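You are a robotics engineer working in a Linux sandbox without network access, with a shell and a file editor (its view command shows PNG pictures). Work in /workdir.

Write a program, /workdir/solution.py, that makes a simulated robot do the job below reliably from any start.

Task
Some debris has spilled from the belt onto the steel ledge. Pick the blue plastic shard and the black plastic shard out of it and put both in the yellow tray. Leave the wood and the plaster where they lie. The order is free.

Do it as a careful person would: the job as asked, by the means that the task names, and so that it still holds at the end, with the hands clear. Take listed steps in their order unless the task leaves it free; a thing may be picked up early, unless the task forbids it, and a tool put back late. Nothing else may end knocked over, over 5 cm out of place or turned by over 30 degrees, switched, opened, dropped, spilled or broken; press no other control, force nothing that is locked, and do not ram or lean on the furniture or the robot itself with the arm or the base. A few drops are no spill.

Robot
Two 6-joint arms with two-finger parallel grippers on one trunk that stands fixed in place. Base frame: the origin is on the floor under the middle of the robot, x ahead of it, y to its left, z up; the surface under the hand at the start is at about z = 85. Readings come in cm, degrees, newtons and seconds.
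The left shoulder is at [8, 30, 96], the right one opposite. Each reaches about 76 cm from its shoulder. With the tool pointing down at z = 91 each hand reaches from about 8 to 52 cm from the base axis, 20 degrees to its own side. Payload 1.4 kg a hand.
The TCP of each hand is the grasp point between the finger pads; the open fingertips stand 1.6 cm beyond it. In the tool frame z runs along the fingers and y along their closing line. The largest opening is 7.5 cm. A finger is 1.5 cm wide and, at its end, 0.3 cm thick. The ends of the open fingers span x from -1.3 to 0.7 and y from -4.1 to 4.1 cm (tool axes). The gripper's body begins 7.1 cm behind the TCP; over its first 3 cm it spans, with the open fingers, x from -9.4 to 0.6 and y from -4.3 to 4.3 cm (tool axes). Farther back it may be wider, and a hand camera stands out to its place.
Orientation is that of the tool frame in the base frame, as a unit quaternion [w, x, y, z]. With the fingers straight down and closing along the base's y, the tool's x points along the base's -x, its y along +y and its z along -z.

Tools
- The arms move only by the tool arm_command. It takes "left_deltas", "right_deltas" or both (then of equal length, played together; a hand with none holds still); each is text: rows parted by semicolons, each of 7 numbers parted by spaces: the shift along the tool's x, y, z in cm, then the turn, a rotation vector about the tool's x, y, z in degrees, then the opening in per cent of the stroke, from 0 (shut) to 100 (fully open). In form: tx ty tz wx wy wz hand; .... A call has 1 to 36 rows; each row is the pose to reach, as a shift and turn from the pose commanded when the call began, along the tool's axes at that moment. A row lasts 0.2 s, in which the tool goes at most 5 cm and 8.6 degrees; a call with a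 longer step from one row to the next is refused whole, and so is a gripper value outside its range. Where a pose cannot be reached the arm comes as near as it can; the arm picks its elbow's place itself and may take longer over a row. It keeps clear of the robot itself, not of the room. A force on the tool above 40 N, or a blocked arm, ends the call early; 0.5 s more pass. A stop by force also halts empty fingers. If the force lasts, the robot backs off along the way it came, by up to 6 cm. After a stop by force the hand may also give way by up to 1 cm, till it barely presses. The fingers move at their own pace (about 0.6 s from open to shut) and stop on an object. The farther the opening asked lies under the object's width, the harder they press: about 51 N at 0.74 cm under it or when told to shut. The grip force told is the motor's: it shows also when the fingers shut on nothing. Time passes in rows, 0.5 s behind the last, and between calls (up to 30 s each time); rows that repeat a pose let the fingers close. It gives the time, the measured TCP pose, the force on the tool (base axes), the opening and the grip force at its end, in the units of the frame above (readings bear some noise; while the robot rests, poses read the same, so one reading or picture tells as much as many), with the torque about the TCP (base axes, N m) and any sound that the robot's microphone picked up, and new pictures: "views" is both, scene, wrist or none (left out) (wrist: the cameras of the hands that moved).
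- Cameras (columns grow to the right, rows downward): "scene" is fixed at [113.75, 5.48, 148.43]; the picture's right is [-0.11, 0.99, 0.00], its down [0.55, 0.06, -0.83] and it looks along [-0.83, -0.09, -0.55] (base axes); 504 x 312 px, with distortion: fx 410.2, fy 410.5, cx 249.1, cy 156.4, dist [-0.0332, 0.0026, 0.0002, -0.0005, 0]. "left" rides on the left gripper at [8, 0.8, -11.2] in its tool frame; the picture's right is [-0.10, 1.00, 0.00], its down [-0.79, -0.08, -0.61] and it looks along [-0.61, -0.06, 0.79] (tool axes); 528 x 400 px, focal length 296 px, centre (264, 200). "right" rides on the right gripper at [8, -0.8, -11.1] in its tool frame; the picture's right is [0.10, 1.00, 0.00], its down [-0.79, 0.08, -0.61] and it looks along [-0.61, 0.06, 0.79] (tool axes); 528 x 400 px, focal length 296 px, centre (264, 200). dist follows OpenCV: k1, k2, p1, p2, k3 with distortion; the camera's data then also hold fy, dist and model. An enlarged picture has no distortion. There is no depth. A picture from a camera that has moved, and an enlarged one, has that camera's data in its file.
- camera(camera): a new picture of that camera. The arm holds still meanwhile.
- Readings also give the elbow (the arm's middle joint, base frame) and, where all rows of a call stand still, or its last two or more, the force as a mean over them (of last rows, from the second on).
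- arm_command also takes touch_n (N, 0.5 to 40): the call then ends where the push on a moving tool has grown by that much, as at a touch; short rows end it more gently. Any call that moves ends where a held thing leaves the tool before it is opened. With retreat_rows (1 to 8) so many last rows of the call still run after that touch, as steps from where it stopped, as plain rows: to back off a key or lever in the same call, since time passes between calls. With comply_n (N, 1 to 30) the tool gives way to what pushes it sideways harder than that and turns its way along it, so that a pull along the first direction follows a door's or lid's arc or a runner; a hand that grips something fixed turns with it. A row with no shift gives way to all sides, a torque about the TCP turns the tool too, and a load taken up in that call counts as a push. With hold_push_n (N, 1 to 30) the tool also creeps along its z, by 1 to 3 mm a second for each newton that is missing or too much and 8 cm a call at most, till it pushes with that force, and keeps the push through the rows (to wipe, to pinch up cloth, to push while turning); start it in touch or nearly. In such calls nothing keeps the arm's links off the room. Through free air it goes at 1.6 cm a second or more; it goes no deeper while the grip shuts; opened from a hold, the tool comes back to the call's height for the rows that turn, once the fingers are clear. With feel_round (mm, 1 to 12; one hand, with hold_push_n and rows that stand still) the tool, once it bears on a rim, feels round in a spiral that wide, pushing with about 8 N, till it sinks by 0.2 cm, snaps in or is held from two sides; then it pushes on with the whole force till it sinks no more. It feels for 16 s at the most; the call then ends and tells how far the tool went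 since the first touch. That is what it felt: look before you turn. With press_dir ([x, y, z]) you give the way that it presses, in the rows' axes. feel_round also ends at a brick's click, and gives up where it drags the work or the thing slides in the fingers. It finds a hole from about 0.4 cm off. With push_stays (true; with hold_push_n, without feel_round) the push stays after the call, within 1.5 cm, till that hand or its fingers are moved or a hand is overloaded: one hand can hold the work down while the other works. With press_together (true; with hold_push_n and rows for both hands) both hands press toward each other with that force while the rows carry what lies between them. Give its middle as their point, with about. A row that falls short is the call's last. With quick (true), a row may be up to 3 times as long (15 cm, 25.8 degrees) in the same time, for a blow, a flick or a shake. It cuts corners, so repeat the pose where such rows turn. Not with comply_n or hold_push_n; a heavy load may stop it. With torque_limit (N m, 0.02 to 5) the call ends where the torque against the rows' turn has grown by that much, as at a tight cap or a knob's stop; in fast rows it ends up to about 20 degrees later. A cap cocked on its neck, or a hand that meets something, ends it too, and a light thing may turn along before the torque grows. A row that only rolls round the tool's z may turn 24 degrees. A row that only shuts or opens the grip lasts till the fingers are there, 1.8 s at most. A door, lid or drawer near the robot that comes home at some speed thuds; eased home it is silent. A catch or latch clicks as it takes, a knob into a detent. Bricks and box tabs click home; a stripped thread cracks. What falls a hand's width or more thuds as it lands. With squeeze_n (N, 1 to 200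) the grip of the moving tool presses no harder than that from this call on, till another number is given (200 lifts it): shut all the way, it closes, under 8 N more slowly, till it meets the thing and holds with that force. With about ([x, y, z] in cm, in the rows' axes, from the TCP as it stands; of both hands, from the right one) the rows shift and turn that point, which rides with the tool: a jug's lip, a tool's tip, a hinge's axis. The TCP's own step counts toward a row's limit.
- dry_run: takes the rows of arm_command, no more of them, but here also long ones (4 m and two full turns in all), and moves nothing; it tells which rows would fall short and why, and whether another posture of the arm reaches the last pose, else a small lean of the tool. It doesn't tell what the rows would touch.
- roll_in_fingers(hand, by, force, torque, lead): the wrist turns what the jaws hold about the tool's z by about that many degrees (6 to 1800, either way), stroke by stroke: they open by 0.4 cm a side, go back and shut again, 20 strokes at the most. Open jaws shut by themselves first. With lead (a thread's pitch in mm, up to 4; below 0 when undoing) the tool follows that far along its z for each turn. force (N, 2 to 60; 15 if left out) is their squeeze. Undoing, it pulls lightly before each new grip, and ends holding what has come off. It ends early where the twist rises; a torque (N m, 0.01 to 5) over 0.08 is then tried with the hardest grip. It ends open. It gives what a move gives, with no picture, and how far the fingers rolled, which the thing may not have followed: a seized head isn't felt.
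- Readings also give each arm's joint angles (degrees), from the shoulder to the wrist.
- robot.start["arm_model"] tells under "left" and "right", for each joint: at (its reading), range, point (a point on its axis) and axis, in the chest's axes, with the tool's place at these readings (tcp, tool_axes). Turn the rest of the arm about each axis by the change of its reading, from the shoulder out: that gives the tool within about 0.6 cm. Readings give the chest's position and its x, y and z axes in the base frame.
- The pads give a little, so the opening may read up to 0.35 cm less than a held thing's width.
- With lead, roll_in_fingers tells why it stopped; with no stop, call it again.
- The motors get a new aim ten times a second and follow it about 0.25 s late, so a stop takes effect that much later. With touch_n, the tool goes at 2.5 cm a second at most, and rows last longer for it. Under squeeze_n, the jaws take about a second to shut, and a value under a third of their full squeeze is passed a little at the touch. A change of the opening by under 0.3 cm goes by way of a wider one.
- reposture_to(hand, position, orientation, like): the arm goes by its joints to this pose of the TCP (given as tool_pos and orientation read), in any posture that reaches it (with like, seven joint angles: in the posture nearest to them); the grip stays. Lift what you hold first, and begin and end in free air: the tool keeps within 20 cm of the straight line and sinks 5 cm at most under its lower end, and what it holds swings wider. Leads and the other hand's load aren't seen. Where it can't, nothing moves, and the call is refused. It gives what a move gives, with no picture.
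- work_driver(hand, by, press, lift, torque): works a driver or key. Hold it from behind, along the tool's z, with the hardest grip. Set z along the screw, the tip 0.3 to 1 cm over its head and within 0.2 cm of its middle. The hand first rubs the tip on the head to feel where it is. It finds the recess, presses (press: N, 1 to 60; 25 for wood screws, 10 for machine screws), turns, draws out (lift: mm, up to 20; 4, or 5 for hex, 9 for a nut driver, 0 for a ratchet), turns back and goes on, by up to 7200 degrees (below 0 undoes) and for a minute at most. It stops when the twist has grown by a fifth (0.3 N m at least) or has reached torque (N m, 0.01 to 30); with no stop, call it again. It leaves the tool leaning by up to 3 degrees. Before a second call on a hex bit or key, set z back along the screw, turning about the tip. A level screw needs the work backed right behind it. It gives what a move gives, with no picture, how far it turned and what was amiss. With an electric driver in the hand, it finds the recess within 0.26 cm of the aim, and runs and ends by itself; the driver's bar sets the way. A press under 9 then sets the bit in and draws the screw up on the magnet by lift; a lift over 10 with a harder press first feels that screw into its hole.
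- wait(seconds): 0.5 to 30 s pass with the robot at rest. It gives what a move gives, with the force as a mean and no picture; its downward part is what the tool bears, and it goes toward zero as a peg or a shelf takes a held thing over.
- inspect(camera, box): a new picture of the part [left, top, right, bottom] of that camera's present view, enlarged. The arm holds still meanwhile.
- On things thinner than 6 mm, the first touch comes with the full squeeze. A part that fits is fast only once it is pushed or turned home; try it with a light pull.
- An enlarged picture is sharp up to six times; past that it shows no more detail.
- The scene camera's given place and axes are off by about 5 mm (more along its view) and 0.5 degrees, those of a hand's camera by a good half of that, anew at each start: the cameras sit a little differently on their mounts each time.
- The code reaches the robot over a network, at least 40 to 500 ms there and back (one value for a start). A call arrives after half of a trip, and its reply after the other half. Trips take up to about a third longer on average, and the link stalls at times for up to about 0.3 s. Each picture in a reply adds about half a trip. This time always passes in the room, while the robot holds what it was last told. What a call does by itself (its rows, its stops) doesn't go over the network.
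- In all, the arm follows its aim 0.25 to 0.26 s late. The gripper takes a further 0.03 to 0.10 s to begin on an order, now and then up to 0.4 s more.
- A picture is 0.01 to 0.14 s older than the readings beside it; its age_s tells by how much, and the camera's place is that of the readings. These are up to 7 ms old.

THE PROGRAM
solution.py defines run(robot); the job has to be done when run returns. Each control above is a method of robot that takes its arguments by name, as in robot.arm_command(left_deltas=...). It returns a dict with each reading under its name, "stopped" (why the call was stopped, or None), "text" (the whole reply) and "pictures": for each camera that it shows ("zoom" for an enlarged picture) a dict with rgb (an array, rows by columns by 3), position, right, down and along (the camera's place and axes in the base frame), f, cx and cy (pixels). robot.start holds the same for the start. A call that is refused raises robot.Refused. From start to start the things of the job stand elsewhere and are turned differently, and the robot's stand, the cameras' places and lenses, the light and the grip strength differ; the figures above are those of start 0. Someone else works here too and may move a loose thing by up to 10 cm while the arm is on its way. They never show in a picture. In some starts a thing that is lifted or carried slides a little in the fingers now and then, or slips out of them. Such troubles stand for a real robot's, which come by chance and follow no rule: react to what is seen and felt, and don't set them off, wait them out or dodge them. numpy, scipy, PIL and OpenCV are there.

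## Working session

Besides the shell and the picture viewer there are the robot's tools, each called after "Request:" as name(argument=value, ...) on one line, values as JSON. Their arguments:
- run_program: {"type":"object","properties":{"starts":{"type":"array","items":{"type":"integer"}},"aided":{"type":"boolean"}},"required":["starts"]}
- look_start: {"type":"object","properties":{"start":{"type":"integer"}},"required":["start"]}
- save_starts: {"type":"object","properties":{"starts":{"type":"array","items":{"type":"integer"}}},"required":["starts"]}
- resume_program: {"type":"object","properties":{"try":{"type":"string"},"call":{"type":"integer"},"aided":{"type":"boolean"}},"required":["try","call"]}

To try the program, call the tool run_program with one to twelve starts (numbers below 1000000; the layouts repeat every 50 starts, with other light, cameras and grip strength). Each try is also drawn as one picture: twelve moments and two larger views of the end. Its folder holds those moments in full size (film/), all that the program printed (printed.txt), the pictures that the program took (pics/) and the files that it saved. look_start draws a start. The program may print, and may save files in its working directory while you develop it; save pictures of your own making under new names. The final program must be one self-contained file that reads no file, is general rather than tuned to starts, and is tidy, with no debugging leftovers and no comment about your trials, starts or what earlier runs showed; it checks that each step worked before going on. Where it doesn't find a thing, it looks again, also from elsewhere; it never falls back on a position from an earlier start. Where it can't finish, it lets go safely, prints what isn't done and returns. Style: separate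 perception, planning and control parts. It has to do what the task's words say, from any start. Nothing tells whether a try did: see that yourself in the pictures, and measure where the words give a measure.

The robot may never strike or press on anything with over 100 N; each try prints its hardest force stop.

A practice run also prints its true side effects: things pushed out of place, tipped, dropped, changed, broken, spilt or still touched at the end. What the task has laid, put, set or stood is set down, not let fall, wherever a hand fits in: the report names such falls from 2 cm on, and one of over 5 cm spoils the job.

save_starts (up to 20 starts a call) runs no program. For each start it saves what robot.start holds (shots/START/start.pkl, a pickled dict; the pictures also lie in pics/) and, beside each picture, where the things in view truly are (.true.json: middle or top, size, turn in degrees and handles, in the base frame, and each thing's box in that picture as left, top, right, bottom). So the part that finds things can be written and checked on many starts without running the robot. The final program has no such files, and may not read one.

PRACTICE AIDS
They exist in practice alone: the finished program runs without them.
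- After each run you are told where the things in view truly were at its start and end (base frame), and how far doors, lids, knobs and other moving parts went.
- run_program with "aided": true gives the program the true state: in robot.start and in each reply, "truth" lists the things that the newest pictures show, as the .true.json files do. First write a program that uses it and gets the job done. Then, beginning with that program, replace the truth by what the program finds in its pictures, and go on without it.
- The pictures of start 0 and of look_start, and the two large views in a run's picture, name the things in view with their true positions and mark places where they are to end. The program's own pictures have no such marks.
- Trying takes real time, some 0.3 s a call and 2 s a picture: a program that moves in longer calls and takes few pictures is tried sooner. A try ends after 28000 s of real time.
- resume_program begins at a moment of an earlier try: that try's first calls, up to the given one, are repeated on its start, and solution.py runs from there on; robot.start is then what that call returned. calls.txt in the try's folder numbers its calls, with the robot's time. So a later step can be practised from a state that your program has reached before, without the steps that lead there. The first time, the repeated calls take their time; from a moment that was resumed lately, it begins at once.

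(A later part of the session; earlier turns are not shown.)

View /workdir/dev/m1.png

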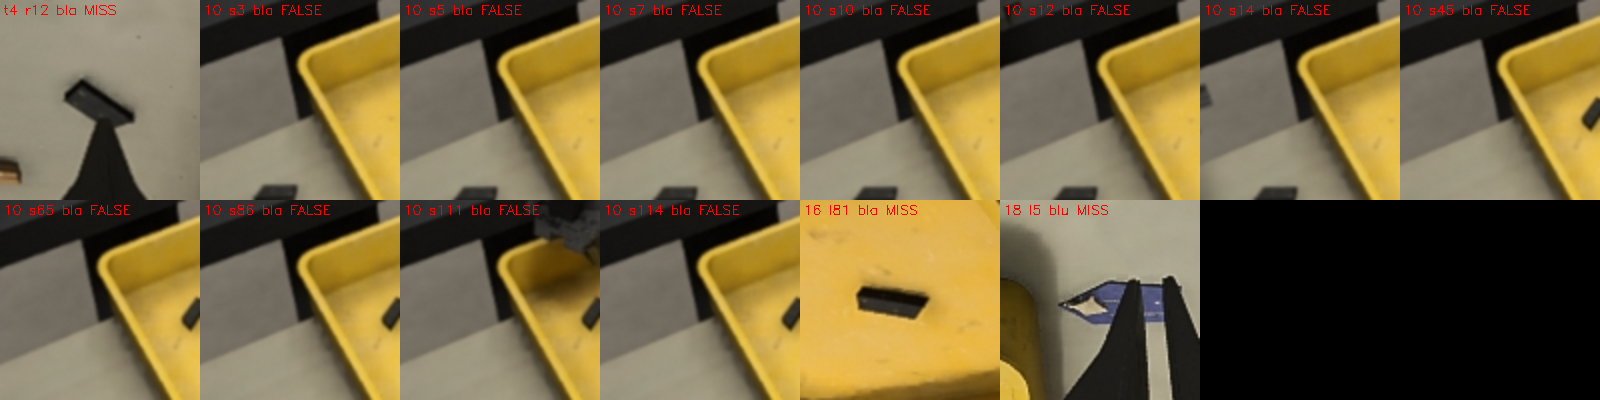

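```bash
cd /workdir; ls; ls src dev | head -120; wc -l src/*; cat src/00_head.py src/10_geometry.py src/20_picture.py
```

```text
dev
pics
runs
shots
solution.py
src
start0
dev:
a1.py
a2.py
a3.py
ba.py
build.sh
ed.py
errs.pkl
exp_grip.py
exp_shot.py
exp_shot2.py
exp_shot_head.py
exp_stat.py
exp_wood.py
explib.py
fresh_tail.py
hook_tail.py
kin.py
lags.pkl
lib.py
logm.py
m1.png
m2.png
mkset.py
montage.py
mp.py
rect.py
resume_tail.py
rl.py
rows.pkl
set
solution_v026.py
solution_v030.py
src_ctx2
src_ctx3
src_ctx4
src_ctx5
src_ctx6
src_ctx7
sum.py
t1.py
t10.py
t11.py
t12.py
t13.py
t14.py
t15.py
t16.py
t17.py
t18.py
t19.py
t2.py
t20.py
t21.py
t22.py
t23.py
t24.py
t25.py
t26.py
t27.py
t28.py
t29.py
t3.py
t30.py
t31.py
t32.py
t33.py
t34.py
t35.py
t36.py
t37.py
t38.py
t4.py
t5.py
t6.py
t7.py
t8.py
t9.py
tips.pkl
woodgrips.pkl
wrap.py

src:
00_head.py
10_geometry.py
20_picture.py
30_tray.py
35_shards.py
38_eyes.py
40_plan.py
50_control.py
60_job.py
   56 src/00_head.py
  280 src/10_geometry.py
  161 src/20_picture.py
  127 src/30_tray.py
  276 src/35_shards.py
   57 src/38_eyes.py
  481 src/40_plan.py
  182 src/50_control.py
  295 src/60_job.py
 1915 total
"""Sort the blue and the black plastic shard from the ledge into the yellow tray.

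The file has four parts: geometry, perception, planning and control. The job itself stands at
the end. Lengths are in cm and angles in degrees, in the base frame unless said otherwise.

The hands sit several degrees off their readings, so the tray's outline serves to calibrate them,
each grasp is steered by the hand's own camera, and heights are found by touch. Wood that lies on
a shard is first set down just beside it, and a shard that lies awkwardly is first slid or turned
a little. Every step begins with a fresh look. At the end both shards are looked for in the tray,
and the wood is put back if it has strayed.
"""
from dataclasses import dataclass, replace
from functools import lru_cache
from itertools import cycle, pairwise, product
from operator import attrgetter, itemgetter

import cv2
import numpy as np
from scipy.optimize import least_squares
from scipy.sparse.csgraph import dijkstra
from scipy.spatial.transform import Rotation

LEDGE_Z = 85.0
WORK_AREA = np.array([[24.0, -62.0], [76.0, 62.0]])     # corners of the searched region
TRAY_RIM = np.array([17.2, 12.65])                      # half length and half width
TRAY_CORNER, TRAY_HEIGHT, TRAY_WALL = 2.8, 7.6, 1.2     # the wall includes its flange
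TRAY_FLOOR_Z = LEDGE_Z + 0.3
WOOD_THICKNESS, WOOD_LEANS = 0.4, (30, 18)
DEBRIS_HEIGHT = 1.3
STROKE = 7.5
TIP = np.array([0.1, 0.0, 1.6])                         # between the fingertips (tool frame)
TIP_HALF_WIDTH = 0.55
ELBOW, LEAST_BEND = 2, 15.0                             # the controller never straightens it
SIDES = {"left": 1, "right": -1}
UP = np.array([0.0, 0.0, 1.0])


@dataclass(frozen=True)
class Kind:
    """A shard's colour and rough size, and the limits of a safe grip on it."""
    colour: str
    length: float = 0.0
    width: float = 0.0
    thickness: float = 0.0
    wedge: float = 0.0          # half the angle between the gripped sides
    leans: tuple = (0, 0)       # of the fingers, with their toe at the wider and the narrower end


SHARDS = (Kind("black", 4.3, 1.7, 0.9, 22, (30, 30)), Kind("blue", 7.6, 3.3, 0.3, 7, (16, 0)))
NO_SHARD = Kind("no")                                   # under wood that lies on the bare ledge


class Setback(Exception):
    """A step did not work; the job may go on after a fresh look."""


# ================================================================================== geometry

def unit(vectors):
    return vectors / np.linalg.norm(vectors, axis=-1, keepdims=True)


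def turn(vector):
    """Rotation matrices of rotation vectors."""
    vector = np.radians(vector)
    angle = np.linalg.norm(vector, axis=-1)[..., None, None] + 1e-12
    skew = np.cross(np.eye(3), vector[..., None, :]) / angle
    return np.eye(3) + np.sin(angle) * skew + (1 - np.cos(angle)) * skew @ skew


def turn_vector(matrix):
    return Rotation.from_matrix(matrix).as_rotvec(degrees=True)


def spin(angle):
    """Rotation matrix in the plane."""
    c, s = np.cos(np.radians(angle)), np.sin(np.radians(angle))
    return np.array([[c, -s], [s, c]])


def at_height(points, z):
    points = np.asarray(points, float)
    return np.concatenate([points[..., :2], np.full(points.shape[:-1] + (1,), z)], axis=-1)


def circle(middle, radius):
    """Points on the ledge round a place."""
    return at_height([middle[:2] + radius * spin(angle)[0] for angle in range(0, 360, 30)], LEDGE_Z)


@lru_cache(maxsize=None)
def tool_axes(yaw, pitch):
    """Fingers down, leant by pitch about their level closing line, then turned by yaw."""
    return turn([0, 0, yaw]) @ turn([0, -pitch, 0]) @ np.diag([-1.0, 1.0, -1.0])


def hull(points):
    points = np.asarray(points, float)
    return points[cv2.convexHull(np.float32(points), returnPoints=False)[:, 0]]


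def area(polygon):
    return cv2.contourArea(np.float32(polygon))


def centroid(polygon):
    m = cv2.moments(np.float32(polygon))
    return np.array([m["m10"], m["m01"]]) / m["m00"] if m["m00"] else polygon.mean(axis=0)


def extent(polygon):
    """Length and width of the smallest rectangle round a polygon."""
    return sorted(cv2.minAreaRect(np.float32(polygon))[1], reverse=True)


def heading(polygon):
    """The angle of a polygon's long axis."""
    _, (length, width), angle = cv2.minAreaRect(np.float32(polygon))
    return angle if length > width else angle + 90


def polygon_distance(polygon, points):
    """Distance of points from a convex polygon made by hull(); below zero inside."""
    edges = np.roll(polygon, -1, axis=0) - polygon
    offsets = points[..., None, :2] - polygon
    share = np.clip((offsets * edges).sum(-1) / ((edges ** 2).sum(-1) + 1e-12), 0, 1)
    distance = np.linalg.norm(offsets - share[..., None] * edges, axis=-1).min(-1)
    inside = (edges[:, 0] * offsets[..., 1] - edges[:, 1] * offsets[..., 0] >= 0).all(-1)
    return np.where(inside, -distance, distance)


def rim_of(polygon, count):
    """Evenly spread points on a polygon made by hull(), and the outward normals there."""
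    edges = np.roll(polygon, -1, axis=0) - polygon
    lengths = np.linalg.norm(edges, axis=1)
    way = np.linspace(0, lengths.sum(), count, endpoint=False)
    edge = np.searchsorted(np.cumsum(lengths), way, side="right")
    along = unit(edges[edge])
    left = np.cumsum(lengths)[edge] - way
    return polygon[edge] + edges[edge] - left[:, None] * along, along @ spin(90)


def turn_between(border, other):
    """The angle by which a border must be turned to lie like another; in doubt, a small one."""
    border, other = border - centroid(border), other - centroid(other)

    def misfit(angle):
        gaps = np.linalg.norm((border @ spin(angle).T)[:, None] - other, axis=-1)
        return gaps.min(axis=0).mean() + gaps.min(axis=1).mean() + 0.0004 * abs(angle)

    return min(range(-180, 180, 2), key=misfit)


def box_distance(points, half, corner):
    """Distance of points from a centred rectangle with round corners; below zero inside."""
    x, y = np.moveaxis(np.abs(points) - half + corner, -1, 0)
    return np.hypot(np.maximum(x, 0), np.maximum(y, 0)) + np.minimum(np.maximum(x, y), 0) - corner


def toe(axes):
    """The point between the fingertips that comes down first when the tool has these axes."""
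    return TIP + [TIP_HALF_WIDTH * np.clip(-4 * axes[2, 0], -1, 1), 0, 0]


@dataclass(frozen=True)
class Pose:
    """Place and axes (as columns) of the tool."""
    position: np.ndarray
    axes: np.ndarray

    @staticmethod
    def with_tip(tip, axes):
        return Pose(tip - axes @ toe(axes), axes)

    @property
    def tip(self):
        return self.place(toe(self.axes))

    def shifted(self, shift):
        return Pose(self.position + shift, self.axes)

    def place(self, points):
        return self.position + points @ self.axes.T

    def local(self, points):
        return (points - self.position) @ self.axes


@dataclass(frozen=True)
class Tray:
    centre: np.ndarray
    yaw: float

    def local(self, points):
        return (points[..., :2] - self.centre) @ spin(self.yaw)

    def offset(self, other):
        """How far the rim lies from that of another estimate of the tray, at most."""
        return np.abs(self.outside(other.solids()[1])).max()

    def outside(self, points):
        """Level distance from the rim; below zero over the tray."""
        return box_distance(self.local(points), TRAY_RIM, TRAY_CORNER)

    def inside(self, points):
        """Level distance from the walls, for points over the tray's floor."""
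        return -self.outside(points) - TRAY_WALL

    def clearance(self, points):
        """Distance of points in space from the walls; below zero within them."""
        beside = np.abs(self.outside(points) + TRAY_WALL / 2) - TRAY_WALL / 2
        above = points[..., 2] - LEDGE_Z - TRAY_HEIGHT
        return np.where((beside > 0) & (above > 0), np.hypot(beside, above),
                        np.maximum(beside, above))

    def solids(self):
        """Body and flange, each as points on a convex surface."""
        def ring(inset, height):
            angles = np.radians(np.arange(0, 360, 90)[:, None] + np.linspace(0, 90, 7))
            arcs = np.stack([np.cos(angles), np.sin(angles)], axis=-1)
            arcs = np.sign(arcs[:, 3:4]) * (TRAY_RIM - TRAY_CORNER) + (TRAY_CORNER - inset) * arcs
            sides = np.linspace(arcs[:, -1], np.roll(arcs[:, 0], -1, axis=0), 7)
            flat = np.r_[arcs.reshape(-1, 2), sides[1:-1].reshape(-1, 2)]
            return at_height(flat @ spin(self.yaw).T + self.centre, LEDGE_Z + height)

        return (np.r_[ring(1.3, 0), ring(0.65, 0.7), ring(0.55, TRAY_HEIGHT - 0.3)],
                np.r_[ring(0, TRAY_HEIGHT - 0.4), ring(0, TRAY_HEIGHT)])


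def hand_parts(opening):
    """The hand as convex parts, each given by a lower and an upper rectangle (tool frame)."""
    def rectangle(z, x0, x1, y0, y1):
        return [[x0, y0, z], [x1, y0, z], [x1, y1, z], [x0, y1, z]]

    profile = [(1.6, -0.45, 0.3), (-1.4, -2.9, 0.85), (-4.1, -6.5, 1.75), (-5.3, -9.8, 2.1),
               (-7.3, -9.8, 2.4)]               # z, back edge and thickness of a finger
    parts = []
    for side in (1, -1):
        cuts = [rectangle(z, back, 0.65, side * opening / 2, side * (opening / 2 + thick))
                for z, back, thick in profile]
        parts += zip(cuts, cuts[1:])
    for low, high, *bounds in [(-6.5, -11.2, -9.8, 0.65, -4.4, 4.4),        # body
                               (-11.2, -24.0, -9.4, 0.6, -4.4, 4.4),        # wrist
                               (-9.5, -12.9, 6.3, 9.7, -2.2, 2.2),          # camera
                               (-10.7, -11.9, 0.6, 6.3, -1.2, 1.2)]:        # its stalk
        parts.append((rectangle(low, *bounds), rectangle(high, *bounds)))
    return np.array(parts, float)


@lru_cache
def hand_points(opening):
    """Points along all the edges of the hand's parts (tool frame)."""
    parts = hand_parts(opening)
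    starts = np.concatenate([parts, parts[:, :1]], axis=1).reshape(-1, 3)
    ends = np.concatenate([np.roll(parts, 1, axis=2), parts[:, 1:]], axis=1).reshape(-1, 3)
    points = [np.linspace(a, b, int(np.linalg.norm(b - a)) + 2) for a, b in zip(starts, ends)]
    return np.unique(np.concatenate(points).round(2), axis=0)


class Chain:
    """Kinematics of one arm; each method works on many postures at once.

    The true hand differs from its reading by `error`: turns about the three wrist axes, taken
    through the TCP, and a shift.
    """

    def __init__(self, start, hand):
        model = start["arm_model"][hand]
        origin = np.array(start["chest position"], float)
        chest = np.array(start["chest axes"], float).T
        limits = np.array(model["range"], float)
        self.live = limits[:, 1] > limits[:, 0]
        self.low, self.high = limits[self.live].T
        self.low[ELBOW] = max(self.low[ELBOW], LEAST_BEND)
        self.home = np.array(model["at"], float)[self.live]
        self.points = origin + np.array(model["point"], float)[self.live] @ chest.T
        self.axes = unit(np.array(model["axis"], float)[self.live] @ chest.T)
        self.tcp = origin + chest @ model["tcp"]
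        self.frame = turn(turn_vector(chest @ np.array(model["tool_axes"], float).T))
        self.error = np.zeros(6)

    def as_read(self, angles):
        """The tool's place and axes as they would read, and the joints' places and axes."""
        rotation = np.tile(np.eye(3), (len(angles), 1, 1))
        shift = np.zeros((len(angles), 3))
        points, axes = [], []
        for k, (point, axis) in enumerate(zip(self.points, self.axes)):
            points.append(shift + rotation @ point)
            axes.append(rotation @ axis)
            rotation = rotation @ turn(np.outer(angles[:, k] - self.home[k], axis))
            shift = points[-1] - rotation @ point
        return (shift + rotation @ self.tcp, rotation @ self.frame,
                np.stack(points, 1), np.stack(axes, 1))

    def forward(self, angles):
        """As as_read, with the tool's true place and axes."""
        place, frame, points, axes = self.as_read(angles)
        return place + self.error[3:], turn(self.error[:3] @ axes[:, 3:]) @ frame, points, axes

    def true_pose(self, reading, angles):
        """The true pose of a tool whose pose and joint angles read so."""
        hinges = self.as_read(angles[None])[3][0, 3:]
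        return Pose(reading.position + self.error[3:], turn(self.error[:3] @ hinges) @ reading.axes)

    def room(self, poses):
        """Degrees left to the nearest limit, both for the true poses and for these as aims."""
        room = self.inverse(poses, self.forward)[1]
        if len(left := np.flatnonzero(room > 0)):
            as_aims = self.inverse([poses[k] for k in left], self.as_read)[1]
            room[left] = np.minimum(room[left], as_aims)
        return room

    def inverse(self, poses, model):
        """Joint angles by this model, and the degrees left to the nearest limit (-1: no reach)."""
        places = np.array([p.position for p in poses])
        frames = np.array([p.axes for p in poses])
        angles = np.tile([0.0, 40.0, 70.0, 50.0, 90.0, 0.0], (len(poses), 1))
        busy = np.arange(len(poses))
        for _ in range(16):
            place, frame, points, axes = model(angles[busy])
            miss = np.c_[places[busy] - place, 10 * np.cross(frame, frames[busy], axis=1).sum(2)]
            gain = np.concatenate([np.cross(axes, place[:, None] - points), 20 * axes], axis=2)
            damped = gain @ gain.transpose(0, 2, 1) + 0.5 * np.eye(6)
            step = np.degrees(np.linalg.solve(damped, gain @ miss[..., None])[..., 0])
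            step *= np.minimum(1, 30 / (np.abs(step).max(axis=1, keepdims=True) + 1e-9))
            angles[busy] = np.clip(angles[busy] + step, self.low, self.high)
            busy = busy[np.linalg.norm(miss, axis=1) > 0.2]
            if not len(busy):
                break
        place, frame, _, _ = model(angles)
        miss = np.linalg.norm(places - place, axis=1) + 10 * np.abs(frames - frame).max(axis=(1, 2))
        room = np.minimum(angles - self.low, self.high - angles)
        room[:, ELBOW] /= 3                     # a nearly straight elbow gives little reach
        return angles, np.where(miss < 0.06, room.min(axis=1), -1.0)


# ================================================================================ perception

@dataclass(frozen=True)
class Picture:
    """An undistorted picture and its camera. Pixel (0, 0) is the first pixel's middle."""
    camera: str
    rgb: np.ndarray
    position: np.ndarray
    axes: np.ndarray            # columns: right, down, along
    focal: float
    centre: np.ndarray
    pivot: np.ndarray           # the point about which the camera's pose may be off
    hinges: np.ndarray          # rows: the axes about which it may be off
    hidden: np.ndarray = None   # pixels that the robot may cover

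    @staticmethod
    def read(camera, data):
        rgb = np.ascontiguousarray(data["rgb"], np.uint8)
        focal, centre = float(data["f"]), np.array([data["cx"], data["cy"]]) - 0.5
        if np.any(data.get("dist", 0)):
            lens = np.array([[focal, 0, centre[0]], [0, focal, centre[1]], [0, 0, 1]])
            rgb = cv2.undistort(rgb, lens, np.array(data["dist"], float))
        axes = turn(turn_vector(np.array([data["right"], data["down"], data["along"]]).T))
        position = np.array(data["position"], float)
        return Picture(camera, rgb, position, axes, focal, centre, position, np.eye(3))

    def corrected(self, error):
        """The same picture, its camera turned about the hinges and shifted."""
        rotation = turn(error[:3] @ self.hinges)
        pivot = self.pivot + error[3:]
        return replace(self, position=pivot + rotation @ (self.position - self.pivot),
                       axes=rotation @ self.axes, pivot=pivot)

    def depth(self, points):
        return (points - self.position) @ self.axes[:, 2]

    def project(self, points):
        local = (points - self.position) @ self.axes
        return self.centre + self.focal * local[..., :2] / np.maximum(local[..., 2:], 0.5)

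    def on_level(self, pixels, z):
        """Where the pixels' rays meet the level z, as x and y."""
        rays = at_height((pixels - self.centre) / self.focal, 1.0) @ self.axes.T
        reach = (z - self.position[2]) / np.minimum(rays[..., 2:], -0.02)
        return self.position[:2] + reach * rays[..., :2]

    def field(self, z):
        """The part of the level z that the picture spans."""
        rows, columns, _ = self.rgb.shape
        return hull(self.on_level(np.array(list(product((0, columns), (0, rows)))), z))

    def covering(self, solids, margin):
        """Mask of the pixels that show any of these convex solids."""
        mask = np.zeros(self.rgb.shape[:2], np.uint8)
        for solid in solids:
            if self.depth(solid).max() > 2:
                cv2.fillConvexPoly(mask, np.int32(hull(self.project(solid)).round()), 1)
        return grown(mask, margin)

    def smooth(self):
        return cv2.GaussianBlur(np.float32(self.rgb), (0, 0), 0.7)


class TopView:
    """A picture laid out on a level, as if seen from above; columns run along x."""

    def __init__(self, picture, corners, z, step):
        self.corner, self.step = np.array(corners[0], float), step
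        grid = np.stack(np.meshgrid(*(np.arange(a, b, step) for a, b in zip(*corners))), axis=-1)
        pixels = np.float32(picture.project(at_height(grid, z)))
        self.rgb = cv2.remap(picture.smooth(), pixels, None, cv2.INTER_LINEAR)
        self.seen = cv2.remap(np.float32(~picture.hidden), pixels, None, cv2.INTER_LINEAR) > 0.99
        self.seen &= picture.depth(at_height(grid, z)) > 2

    def places(self, cells):
        return self.corner + self.step * cells

    def places_of(self, mask):
        return self.places(np.argwhere(mask)[:, ::-1])

    def without_dips(self, values, width):
        """A value for each place, with the dips filled in that are narrower than the width."""
        square = np.ones((int(width / self.step) | 1,) * 2, np.uint8)
        return cv2.morphologyEx(np.where(self.seen, values, values.min()), cv2.MORPH_CLOSE, square)

    def mask_of(self, polygon, margin=0.0):
        mask = np.zeros(self.seen.shape, np.uint8)
        cv2.fillPoly(mask, [np.int32(((polygon - self.corner) / self.step).round())], 1)
        if margin < 0:
            return ~grown(mask == 0, -margin / self.step)
        return grown(mask, margin / self.step)


def disc(radius):
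    return cv2.getStructuringElement(cv2.MORPH_ELLIPSE, (2 * round(radius) + 1,) * 2)


def grown(mask, radius):
    return cv2.distanceTransform(np.uint8(mask == 0), cv2.DIST_L2, 5) <= radius


def opened(mask, radius):
    return cv2.morphologyEx(np.uint8(mask), cv2.MORPH_OPEN, disc(radius)) > 0


def contours(mask):
    """The outer borders of a mask's blobs, largest first."""
    found = cv2.findContours(np.uint8(mask), cv2.RETR_EXTERNAL, cv2.CHAIN_APPROX_NONE)[0]
    return [c[:, 0] for c in sorted(found, key=cv2.contourArea, reverse=True)]


def in_the_open(border, seen):
    """Which points of a border lie neither at the robot nor at the picture's edge."""
    blocked = grown(np.pad(~seen, 1, constant_values=True), 3)[1:-1, 1:-1]
    return ~blocked[border[:, 1], border[:, 0]]


def around(point, reach):
    return point[:2] - reach, point[:2] + reach


def is_yellow(rgb):
    red, green, blue = np.moveaxis(rgb, -1, 0)
    return (blue < 0.55 * green) & (green > 0.64 * red) & (green < 1.03 * red) & (red > 40)


def blueness(rgb):
    return (rgb[..., 2] - rgb[..., :2].mean(axis=-1)) / (rgb.mean(axis=-1) + 10)


class Mount:
    """Finds how far a hand's camera sits off its given place, by the fingers in its pictures."""
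    FINGER_EDGE = np.array([(0.05, 1.62), (0.3, 1.62), (0.55, 0.25), (0.79, -1.05), (1.6, -3.0)])
    SHIFTS = np.stack(np.meshgrid(*(np.linspace(-1.2, 1.2, count, dtype=np.float32)
                                    for count in (61, 61, 13))), axis=-1).reshape(-1, 61, 3)

    def __init__(self):
        self.scores = -0.4 * (self.SHIFTS ** 2).sum(axis=-1)
        self.pictures_wanted = 6
        self.shift = np.zeros(3)                # tool frame

    def update(self, picture, pose, opening):
        """Scores each shift by how well it lays the fingers' edges on those in the picture."""
        if not self.pictures_wanted:
            return
        self.pictures_wanted -= 1
        slope = np.stack(np.gradient(np.log(picture.smooth().max(axis=-1) + 10))[::-1], axis=-1)
        for side in (1, -1):
            edge = pose.place(np.array([(TIP[0] + TIP_HALF_WIDTH, side * (opening / 2 + y), z)
                                        for y, z in self.FINGER_EDGE]))
            for a, b in pairwise(edge):
                right, down = unit(picture.project(b) - picture.project(a))
                outward = slope @ [side * down, -side * right]
                contrast = np.float32(np.sign(outward) * np.sqrt(np.abs(outward)))
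                for point in np.linspace(a, b, 6)[1:-1]:
                    local = np.float32((point - picture.position) @ picture.axes) - self.SHIFTS
                    pixels = picture.centre + picture.focal * local[..., :2] / local[..., 2:]
                    self.scores += cv2.remap(contrast, np.float32(pixels), None, cv2.INTER_LINEAR)
        self.shift = picture.axes @ self.SHIFTS.reshape(-1, 3)[np.argmax(self.scores)] @ pose.axes
```

```bash
cd /workdir; cat src/35_shards.py
```

```text
GLIMPSE = 8.0           # the doubt of a shard that is seen only in part


@dataclass(frozen=True)
class Sighting:
    """A shard as seen: its footprint, the level it lies on and what lies on and near it."""
    kind: Kind
    outline: np.ndarray
    level: float
    doubt: float = 0.0
    wood: np.ndarray = None     # the border of its top, which need not be convex
    clutter: np.ndarray = None
    field: np.ndarray = None    # the ground that was searched for clutter

    @property
    def middle(self):
        return centroid(self.outline)

    @property
    def top(self):
        return self.level + self.kind.thickness

    def moved(self, move):
        """The sighting after a move of its points; the clutter goes along."""
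        return replace(self, outline=move(self.outline), clutter=move(self.clutter),
                       wood=None if self.wood is None else move(self.wood))


def blue_excess(view):
    """How much bluer than the ledge each place is, whatever the camera's colour cast."""
    tint = blueness(view.rgb)
    grey = tint[view.seen & (tint > -0.35) & (tint < 0)]
    return tint - (np.median(grey) if len(grey) > 0.1 * view.seen.sum() else -0.2)


def shard_masks(view, kind):
    """Masks of what may be the shard. The stricter ones part black from shadow and belt."""
    if kind.colour == "blue":
        return [opened((blue_excess(view) > 0.27) & view.seen, 0.12 / view.step)]
    light = view.rgb.max(axis=-1)
    ground = view.without_dips(light, 4.5)
    dim, *darker = [(light < share * ground) & view.seen for share in (0.58, 0.44, 0.38, 0.32)]
    return [opened(dim, 0.12 / view.step),
            *(dark & grown(opened(dark, 0.55 / view.step), 0.2 / view.step) for dark in darker)]


def has_colour(view, blob, kind):
    """Whether a blob is of the shard's colour. Black takes on a little of the ground's tint,
    whereas dark wood is brown by itself."""
    core = view.mask_of(blob, -0.15)
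    if not core.any():
        return False
    if kind.colour == "blue":
        return np.median(blue_excess(view)[core]) > 0.36
    tint = blueness(view.rgb[core])
    ground = np.median(blueness(view.rgb[view.mask_of(blob, 1.0) & ~view.mask_of(blob, 0.3)]))
    return np.percentile(tint, 35) > 0.35 * ground - 0.13 and np.median(tint) < 0.25


def sharp_edges(view):
    """Mask of the edges of things, without those of soft shadows."""
    light = cv2.GaussianBlur(np.log(view.rgb + 15), (0, 0), 0.06 / view.step)
    slope = np.hypot(*np.gradient(light, view.step, axis=(0, 1))).max(axis=-1)
    return (slope > 0.75) & ~grown(~view.seen, 0.25 / view.step)


def footprint(picture, silhouette, level, thickness):
    """The ground plan of a flat thing, from its silhouette on the level half-way up it."""
    pixels = picture.project(at_height(silhouette, level + thickness / 2))
    low, high = (np.float32(hull(picture.on_level(pixels, z))) for z in (level, level + thickness))
    size, both = cv2.intersectConvexConvex(low, high)
    return hull(both[:, 0]) if size > 0.3 * area(silhouette) else silhouette


def ground_doubt(view, rough, blob, kind):
    """How unlike plain ground a blob's surroundings are; None if they rule a shard out.

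    Only the near side can rule it out, for the belt may begin just beyond a shard.
    """
    light, yellow = view.rgb.max(axis=-1), is_yellow(view.rgb)
    ring = view.mask_of(hull(blob), 2.0) & ~view.mask_of(hull(blob), 0.8) & view.seen
    ring &= yellow if np.sum(yellow & ring) > 0.8 * ring.sum() else ~grown(yellow, 0.3 / view.step)
    near = ring & (view.corner[0] + view.step * np.arange(ring.shape[1]) < blob[:, 0].mean())
    if not near.any():
        return None
    dim, bright = np.percentile(light[near], [20, 85])
    if kind.colour == "black" and np.median(light[view.mask_of(blob)]) > 0.48 * dim:
        return None
    if rough[near].mean() > 0.25 or dim < 0.35 * bright:
        return None
    dim, bright = np.percentile(light[ring], [15, 85])
    return 5 * rough[ring].mean() + 2 * (1 - dim / bright)


def find_shards(picture, kind, corners, level, step):
    """Blobs of the shard's colour and size that lie on plain ground, the least doubtful first.

    Blue is so rare here that it counts on any ground, and even a glimpse of it does.
    """
    view = TopView(picture, corners, level + kind.thickness / 2, step)
    rough = sharp_edges(view)
    sightings = []
    for border in (border for mask in shard_masks(view, kind) for border in contours(mask)):
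        blob = view.places(border)
        if not 0.15 < area(blob) / (kind.length * kind.width) < 5:
            continue
        outline = footprint(picture, hull(blob), level, kind.thickness)
        misfit = np.abs(np.array(extent(outline)) - [kind.length, kind.width])
        whole = (np.all(misfit < [0.3 * kind.length, 1.3])
                 and in_the_open(border, view.seen).mean() > 0.97)
        blurred = 1 - rough[tuple(border.T[::-1])].mean()
        crisp = area(blob) > 0.88 * area(hull(blob)) and blurred < 0.4
        if not (kind.colour == "blue" or whole and crisp) or not has_colour(view, blob, kind):
            continue
        if not whole:
            sightings.append(Sighting(kind, outline, level, GLIMPSE))
        elif (doubt := ground_doubt(view, rough, blob, kind)) is not None:
            sightings.append(Sighting(kind, outline, level, doubt + misfit.sum() + 4 * blurred))
        elif kind.colour == "blue":
            sightings.append(Sighting(kind, outline, level, GLIMPSE - 1))
    return sorted(sightings, key=lambda sighting: sighting.doubt)


def wood_mask(view, shard):
    """Where the view is warmer in tint than the ground round the shard, but not yellow."""
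    ring = view.mask_of(shard.outline, 1.5) & ~view.mask_of(shard.outline, 0.6) & view.seen
    warm = blueness(view.rgb) < np.median(blueness(view.rgb[ring])) - 0.05
    return warm & view.seen & ~grown(is_yellow(view.rgb), 0.3 / view.step)


def find_wood(picture, shard):
    """The outline of a small piece of wood that lies on the shard, or None."""
    level = shard.top + WOOD_THICKNESS
    view = TopView(picture, around(shard.middle, 7), level, 0.02)
    light, warm = view.rgb.max(axis=-1), wood_mask(view, shard)
    face = picture.project(at_height(shard.outline, shard.top))
    over = view.mask_of(picture.on_level(face, level), -0.1)
    for border in contours(opened(warm & (light > np.median(light[over])), 4)):
        core = view.places(border)
        body = view.mask_of(core)
        if area(core) > 0.6 and (body & over).sum() * view.step ** 2 > 0.1 and extent(core)[0] < 5:
            spikes = warm | over & (blue_excess(view) < 0.1)    # thin parts blend with the shard
            spikes &= view.mask_of(core, 0.8) & (light > 0.7 * np.median(light[body]))
            return view.places(contours(body | opened(spikes, 1))[0][::4])
    return None


def match_wood(picture, wood, level, reach, angles, least):
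    """Fits the known border of the wood's light top to the picture, near where it is expected.

    Gives the move that takes the border there, as a function, or None if nothing fits.
    """
    middle = centroid(wood)
    view = TopView(picture, around(middle, reach + 2), level + WOOD_THICKNESS, 0.06)
    light = np.log(view.rgb[..., 0] + 15) - blueness(view.rgb)
    slope = np.array(np.gradient(cv2.GaussianBlur(light, (0, 0), 0.8), view.step))
    slope *= ~grown(~view.seen, 3) / (np.hypot(*slope) + 0.4)
    busy = cv2.GaussianBlur(np.hypot(*slope), (0, 0), 1.2 / view.step)     # anything fits the belt
    fits = []
    for angle in angles:
        stamp = np.zeros((71, 71), np.float32)
        corners = 35 + (wood - middle) @ spin(angle).T / view.step
        cv2.fillPoly(stamp, [np.int32(16 * corners)], 1, shift=4)
        edges = np.gradient(cv2.GaussianBlur(stamp, (0, 0), 1))
        scores = sum(cv2.filter2D(part, -1, edge) for part, edge in zip(slope, edges))
        _, best, _, cell = cv2.minMaxLoc(scores / np.hypot(*edges).sum() - 0.6 * busy)
        fits.append((best - 0.0002 * abs(angle), angle, view.places(np.array(cell))))
    best, angle, place = max(fits, key=itemgetter(0))
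    return None if best < least else lambda points: (points - middle) @ spin(angle).T + place


def whole_outline(picture, shard):
    """A blue shard's outline with those parts of it that show beyond what lies on it."""
    view = TopView(picture, around(shard.middle, 8), shard.level + shard.kind.thickness / 2, 0.03)
    beyond = view.mask_of(shard.outline, 2.5) & ~view.mask_of(shard.outline, 0.25)
    return hull(np.r_[shard.outline, view.places_of(shard_masks(view, shard.kind)[0] & beyond)])


def find_clutter(picture, shard):
    """Points on the borders of whatever lies round the shard, but for the tray and for dust."""
    view = TopView(picture, around(shard.middle, 12), shard.level + 0.3, 0.05)
    by_tray = grown(opened(is_yellow(view.rgb), 10), 2.5 / view.step)   # its shadow is sharp
    tint = blueness(view.rgb)
    patches = tint < view.without_dips(tint, 3.0) - 0.05                # wide shadows are warm too
    things = (sharp_edges(view) | opened(wood_mask(view, shard) & patches, 4)) & ~by_tray
    things &= ~view.mask_of(shard.outline, 0.4 + 0.6 * shard.kind.thickness)
    if shard.wood is not None:
        things &= ~view.mask_of(shard.wood, 0.7)
    borders = [b[::4] for b in contours(things) if extent(b)[0] * view.step > 1.1]
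    return view.places(np.concatenate(borders)) if borders else np.zeros((0, 2))


def best_supported(sightings):
    """The few places with the most and the least doubtful sightings, best first."""
    places = []
    while sightings and len(places) < 3:
        middles = np.array([sighting.middle for sighting in sightings])
        weights = np.array([1 / (0.5 + sighting.doubt) ** 2 for sighting in sightings])
        near = np.linalg.norm(middles[:, None] - middles, axis=-1) < 3
        group = near[np.argmax(near @ weights)]
        places.append(np.average(middles[group], axis=0, weights=weights[group]))
        sightings = [sighting for sighting, taken in zip(sightings, group) if not taken]
    return places


def study(picture, enlarged, shard):
    """The shard with the wood on it and the clutter round it."""
    sharper = find_shards(enlarged, shard.kind, around(shard.middle, 7), shard.level, 0.03)
    shard = sharper[0] if sharper and sharper[0].doubt < GLIMPSE else shard
    if shard.kind.colour == "blue":
        shard = replace(shard, outline=whole_outline(enlarged, shard))
    shard = replace(shard, wood=find_wood(enlarged, shard))
    return replace(shard, clutter=find_clutter(picture, shard), field=picture.field(shard.level))


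def find_bare_wood(picture, home):
    """The wood that once lay at the border `home`, now on the ledge near by; or None."""
    if (move := match_wood(picture, home, LEDGE_Z, 13, range(-180, 180, 6), 0.34)) is None:
        return None
    wood = Sighting(NO_SHARD, hull(move(home)), LEDGE_Z, wood=move(home))
    return replace(wood, clutter=find_clutter(picture, wood))


def edge_gauge(picture, shard):
    """A function that tells how much more like the shard the picture is just within given
    points than just outside: one or more at a clear edge, NaN where robot or tray hide it."""
    view = TopView(picture, around(shard.middle, 9), shard.level + shard.kind.thickness / 2, 0.04)
    likeness = (4 * blueness(view.rgb) if shard.kind.colour == "blue"
                else -1.8 * np.log(view.rgb.max(axis=-1) + 15))
    likeness[~view.seen | grown(opened(is_yellow(view.rgb), 2), 2)] = np.nan

    def gauge(points, outward):
        within, outside = (np.float32((points + side * outward - view.corner) / view.step)
                           for side in (-1, 1))
        return (cv2.remap(likeness, within, None, cv2.INTER_LINEAR, borderValue=np.nan)
                - cv2.remap(likeness, outside, None, cv2.INTER_LINEAR, borderValue=np.nan))

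    return gauge


def refind(picture, shard):
    """Fits the known outline to the edges that the fingers and the tray leave in view.

    Gives the small move that takes the outline there, as a function, or None if it has gone.
    """
    if shard.kind is NO_SHARD:
        return match_wood(picture, shard.wood, shard.level, 0.5, range(-9, 10, 3), 0.22)
    middle, half = shard.middle, shard.kind.thickness / 2
    faces = [picture.project(at_height(shard.outline, shard.level + z)) for z in (0, 2 * half)]
    silhouette = hull(picture.on_level(np.concatenate(faces), shard.level + half)) - middle
    rim, normals = rim_of(silhouette, 80)
    gauge = edge_gauge(picture, shard)
    shifts = np.array(list(product(np.linspace(-2, 2, 33), repeat=2)))
    angles = np.linspace(-8, 8, 5)
    scores = [np.nan_to_num(gauge(middle + shifts[:, None] + rim @ spin(angle).T,
                                  0.25 * normals @ spin(angle).T).clip(0, 1), nan=0.4).mean(axis=1)
              - 0.02 * (shifts ** 2).sum(axis=1) - 0.0004 * angle ** 2 for angle in angles]
    row, column = np.unravel_index(np.argmax(scores), np.shape(scores))
    guess = np.r_[shifts[column], angles[row], 0]
    probes = rim + np.linspace(-0.4, 0.4, 33)[:, None, None] * normals
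    probes = middle + guess[:2] + probes @ spin(guess[2]).T
    steps = gauge(probes, 0.12 * normals @ spin(guess[2]).T)
    visible = np.flatnonzero(np.isfinite(steps[10:-10]).all(axis=0))
    clear = visible[np.nanmax(steps[:, visible], axis=0) > 0.5]
    border = probes[np.nanargmax(steps[:, clear], axis=0), clear]

    def misfit(guess):
        back = (border - middle - guess[:2]) @ spin(guess[2]) / (1 + guess[3])
        return np.r_[polygon_distance(silhouette, back), guess * [0.05, 0.05, 0.004, 3]]

    guess = least_squares(misfit, guess, loss="cauchy", f_scale=0.1, x_scale=[1, 1, 15, 0.3]).x
    if np.sum(np.abs(misfit(guess)[:-4]) < 0.2) < max(0.25 * len(rim), 0.55 * len(visible)):
        return None
    return lambda points: (points - middle) @ spin(guess[2]).T + middle + guess[:2]
```

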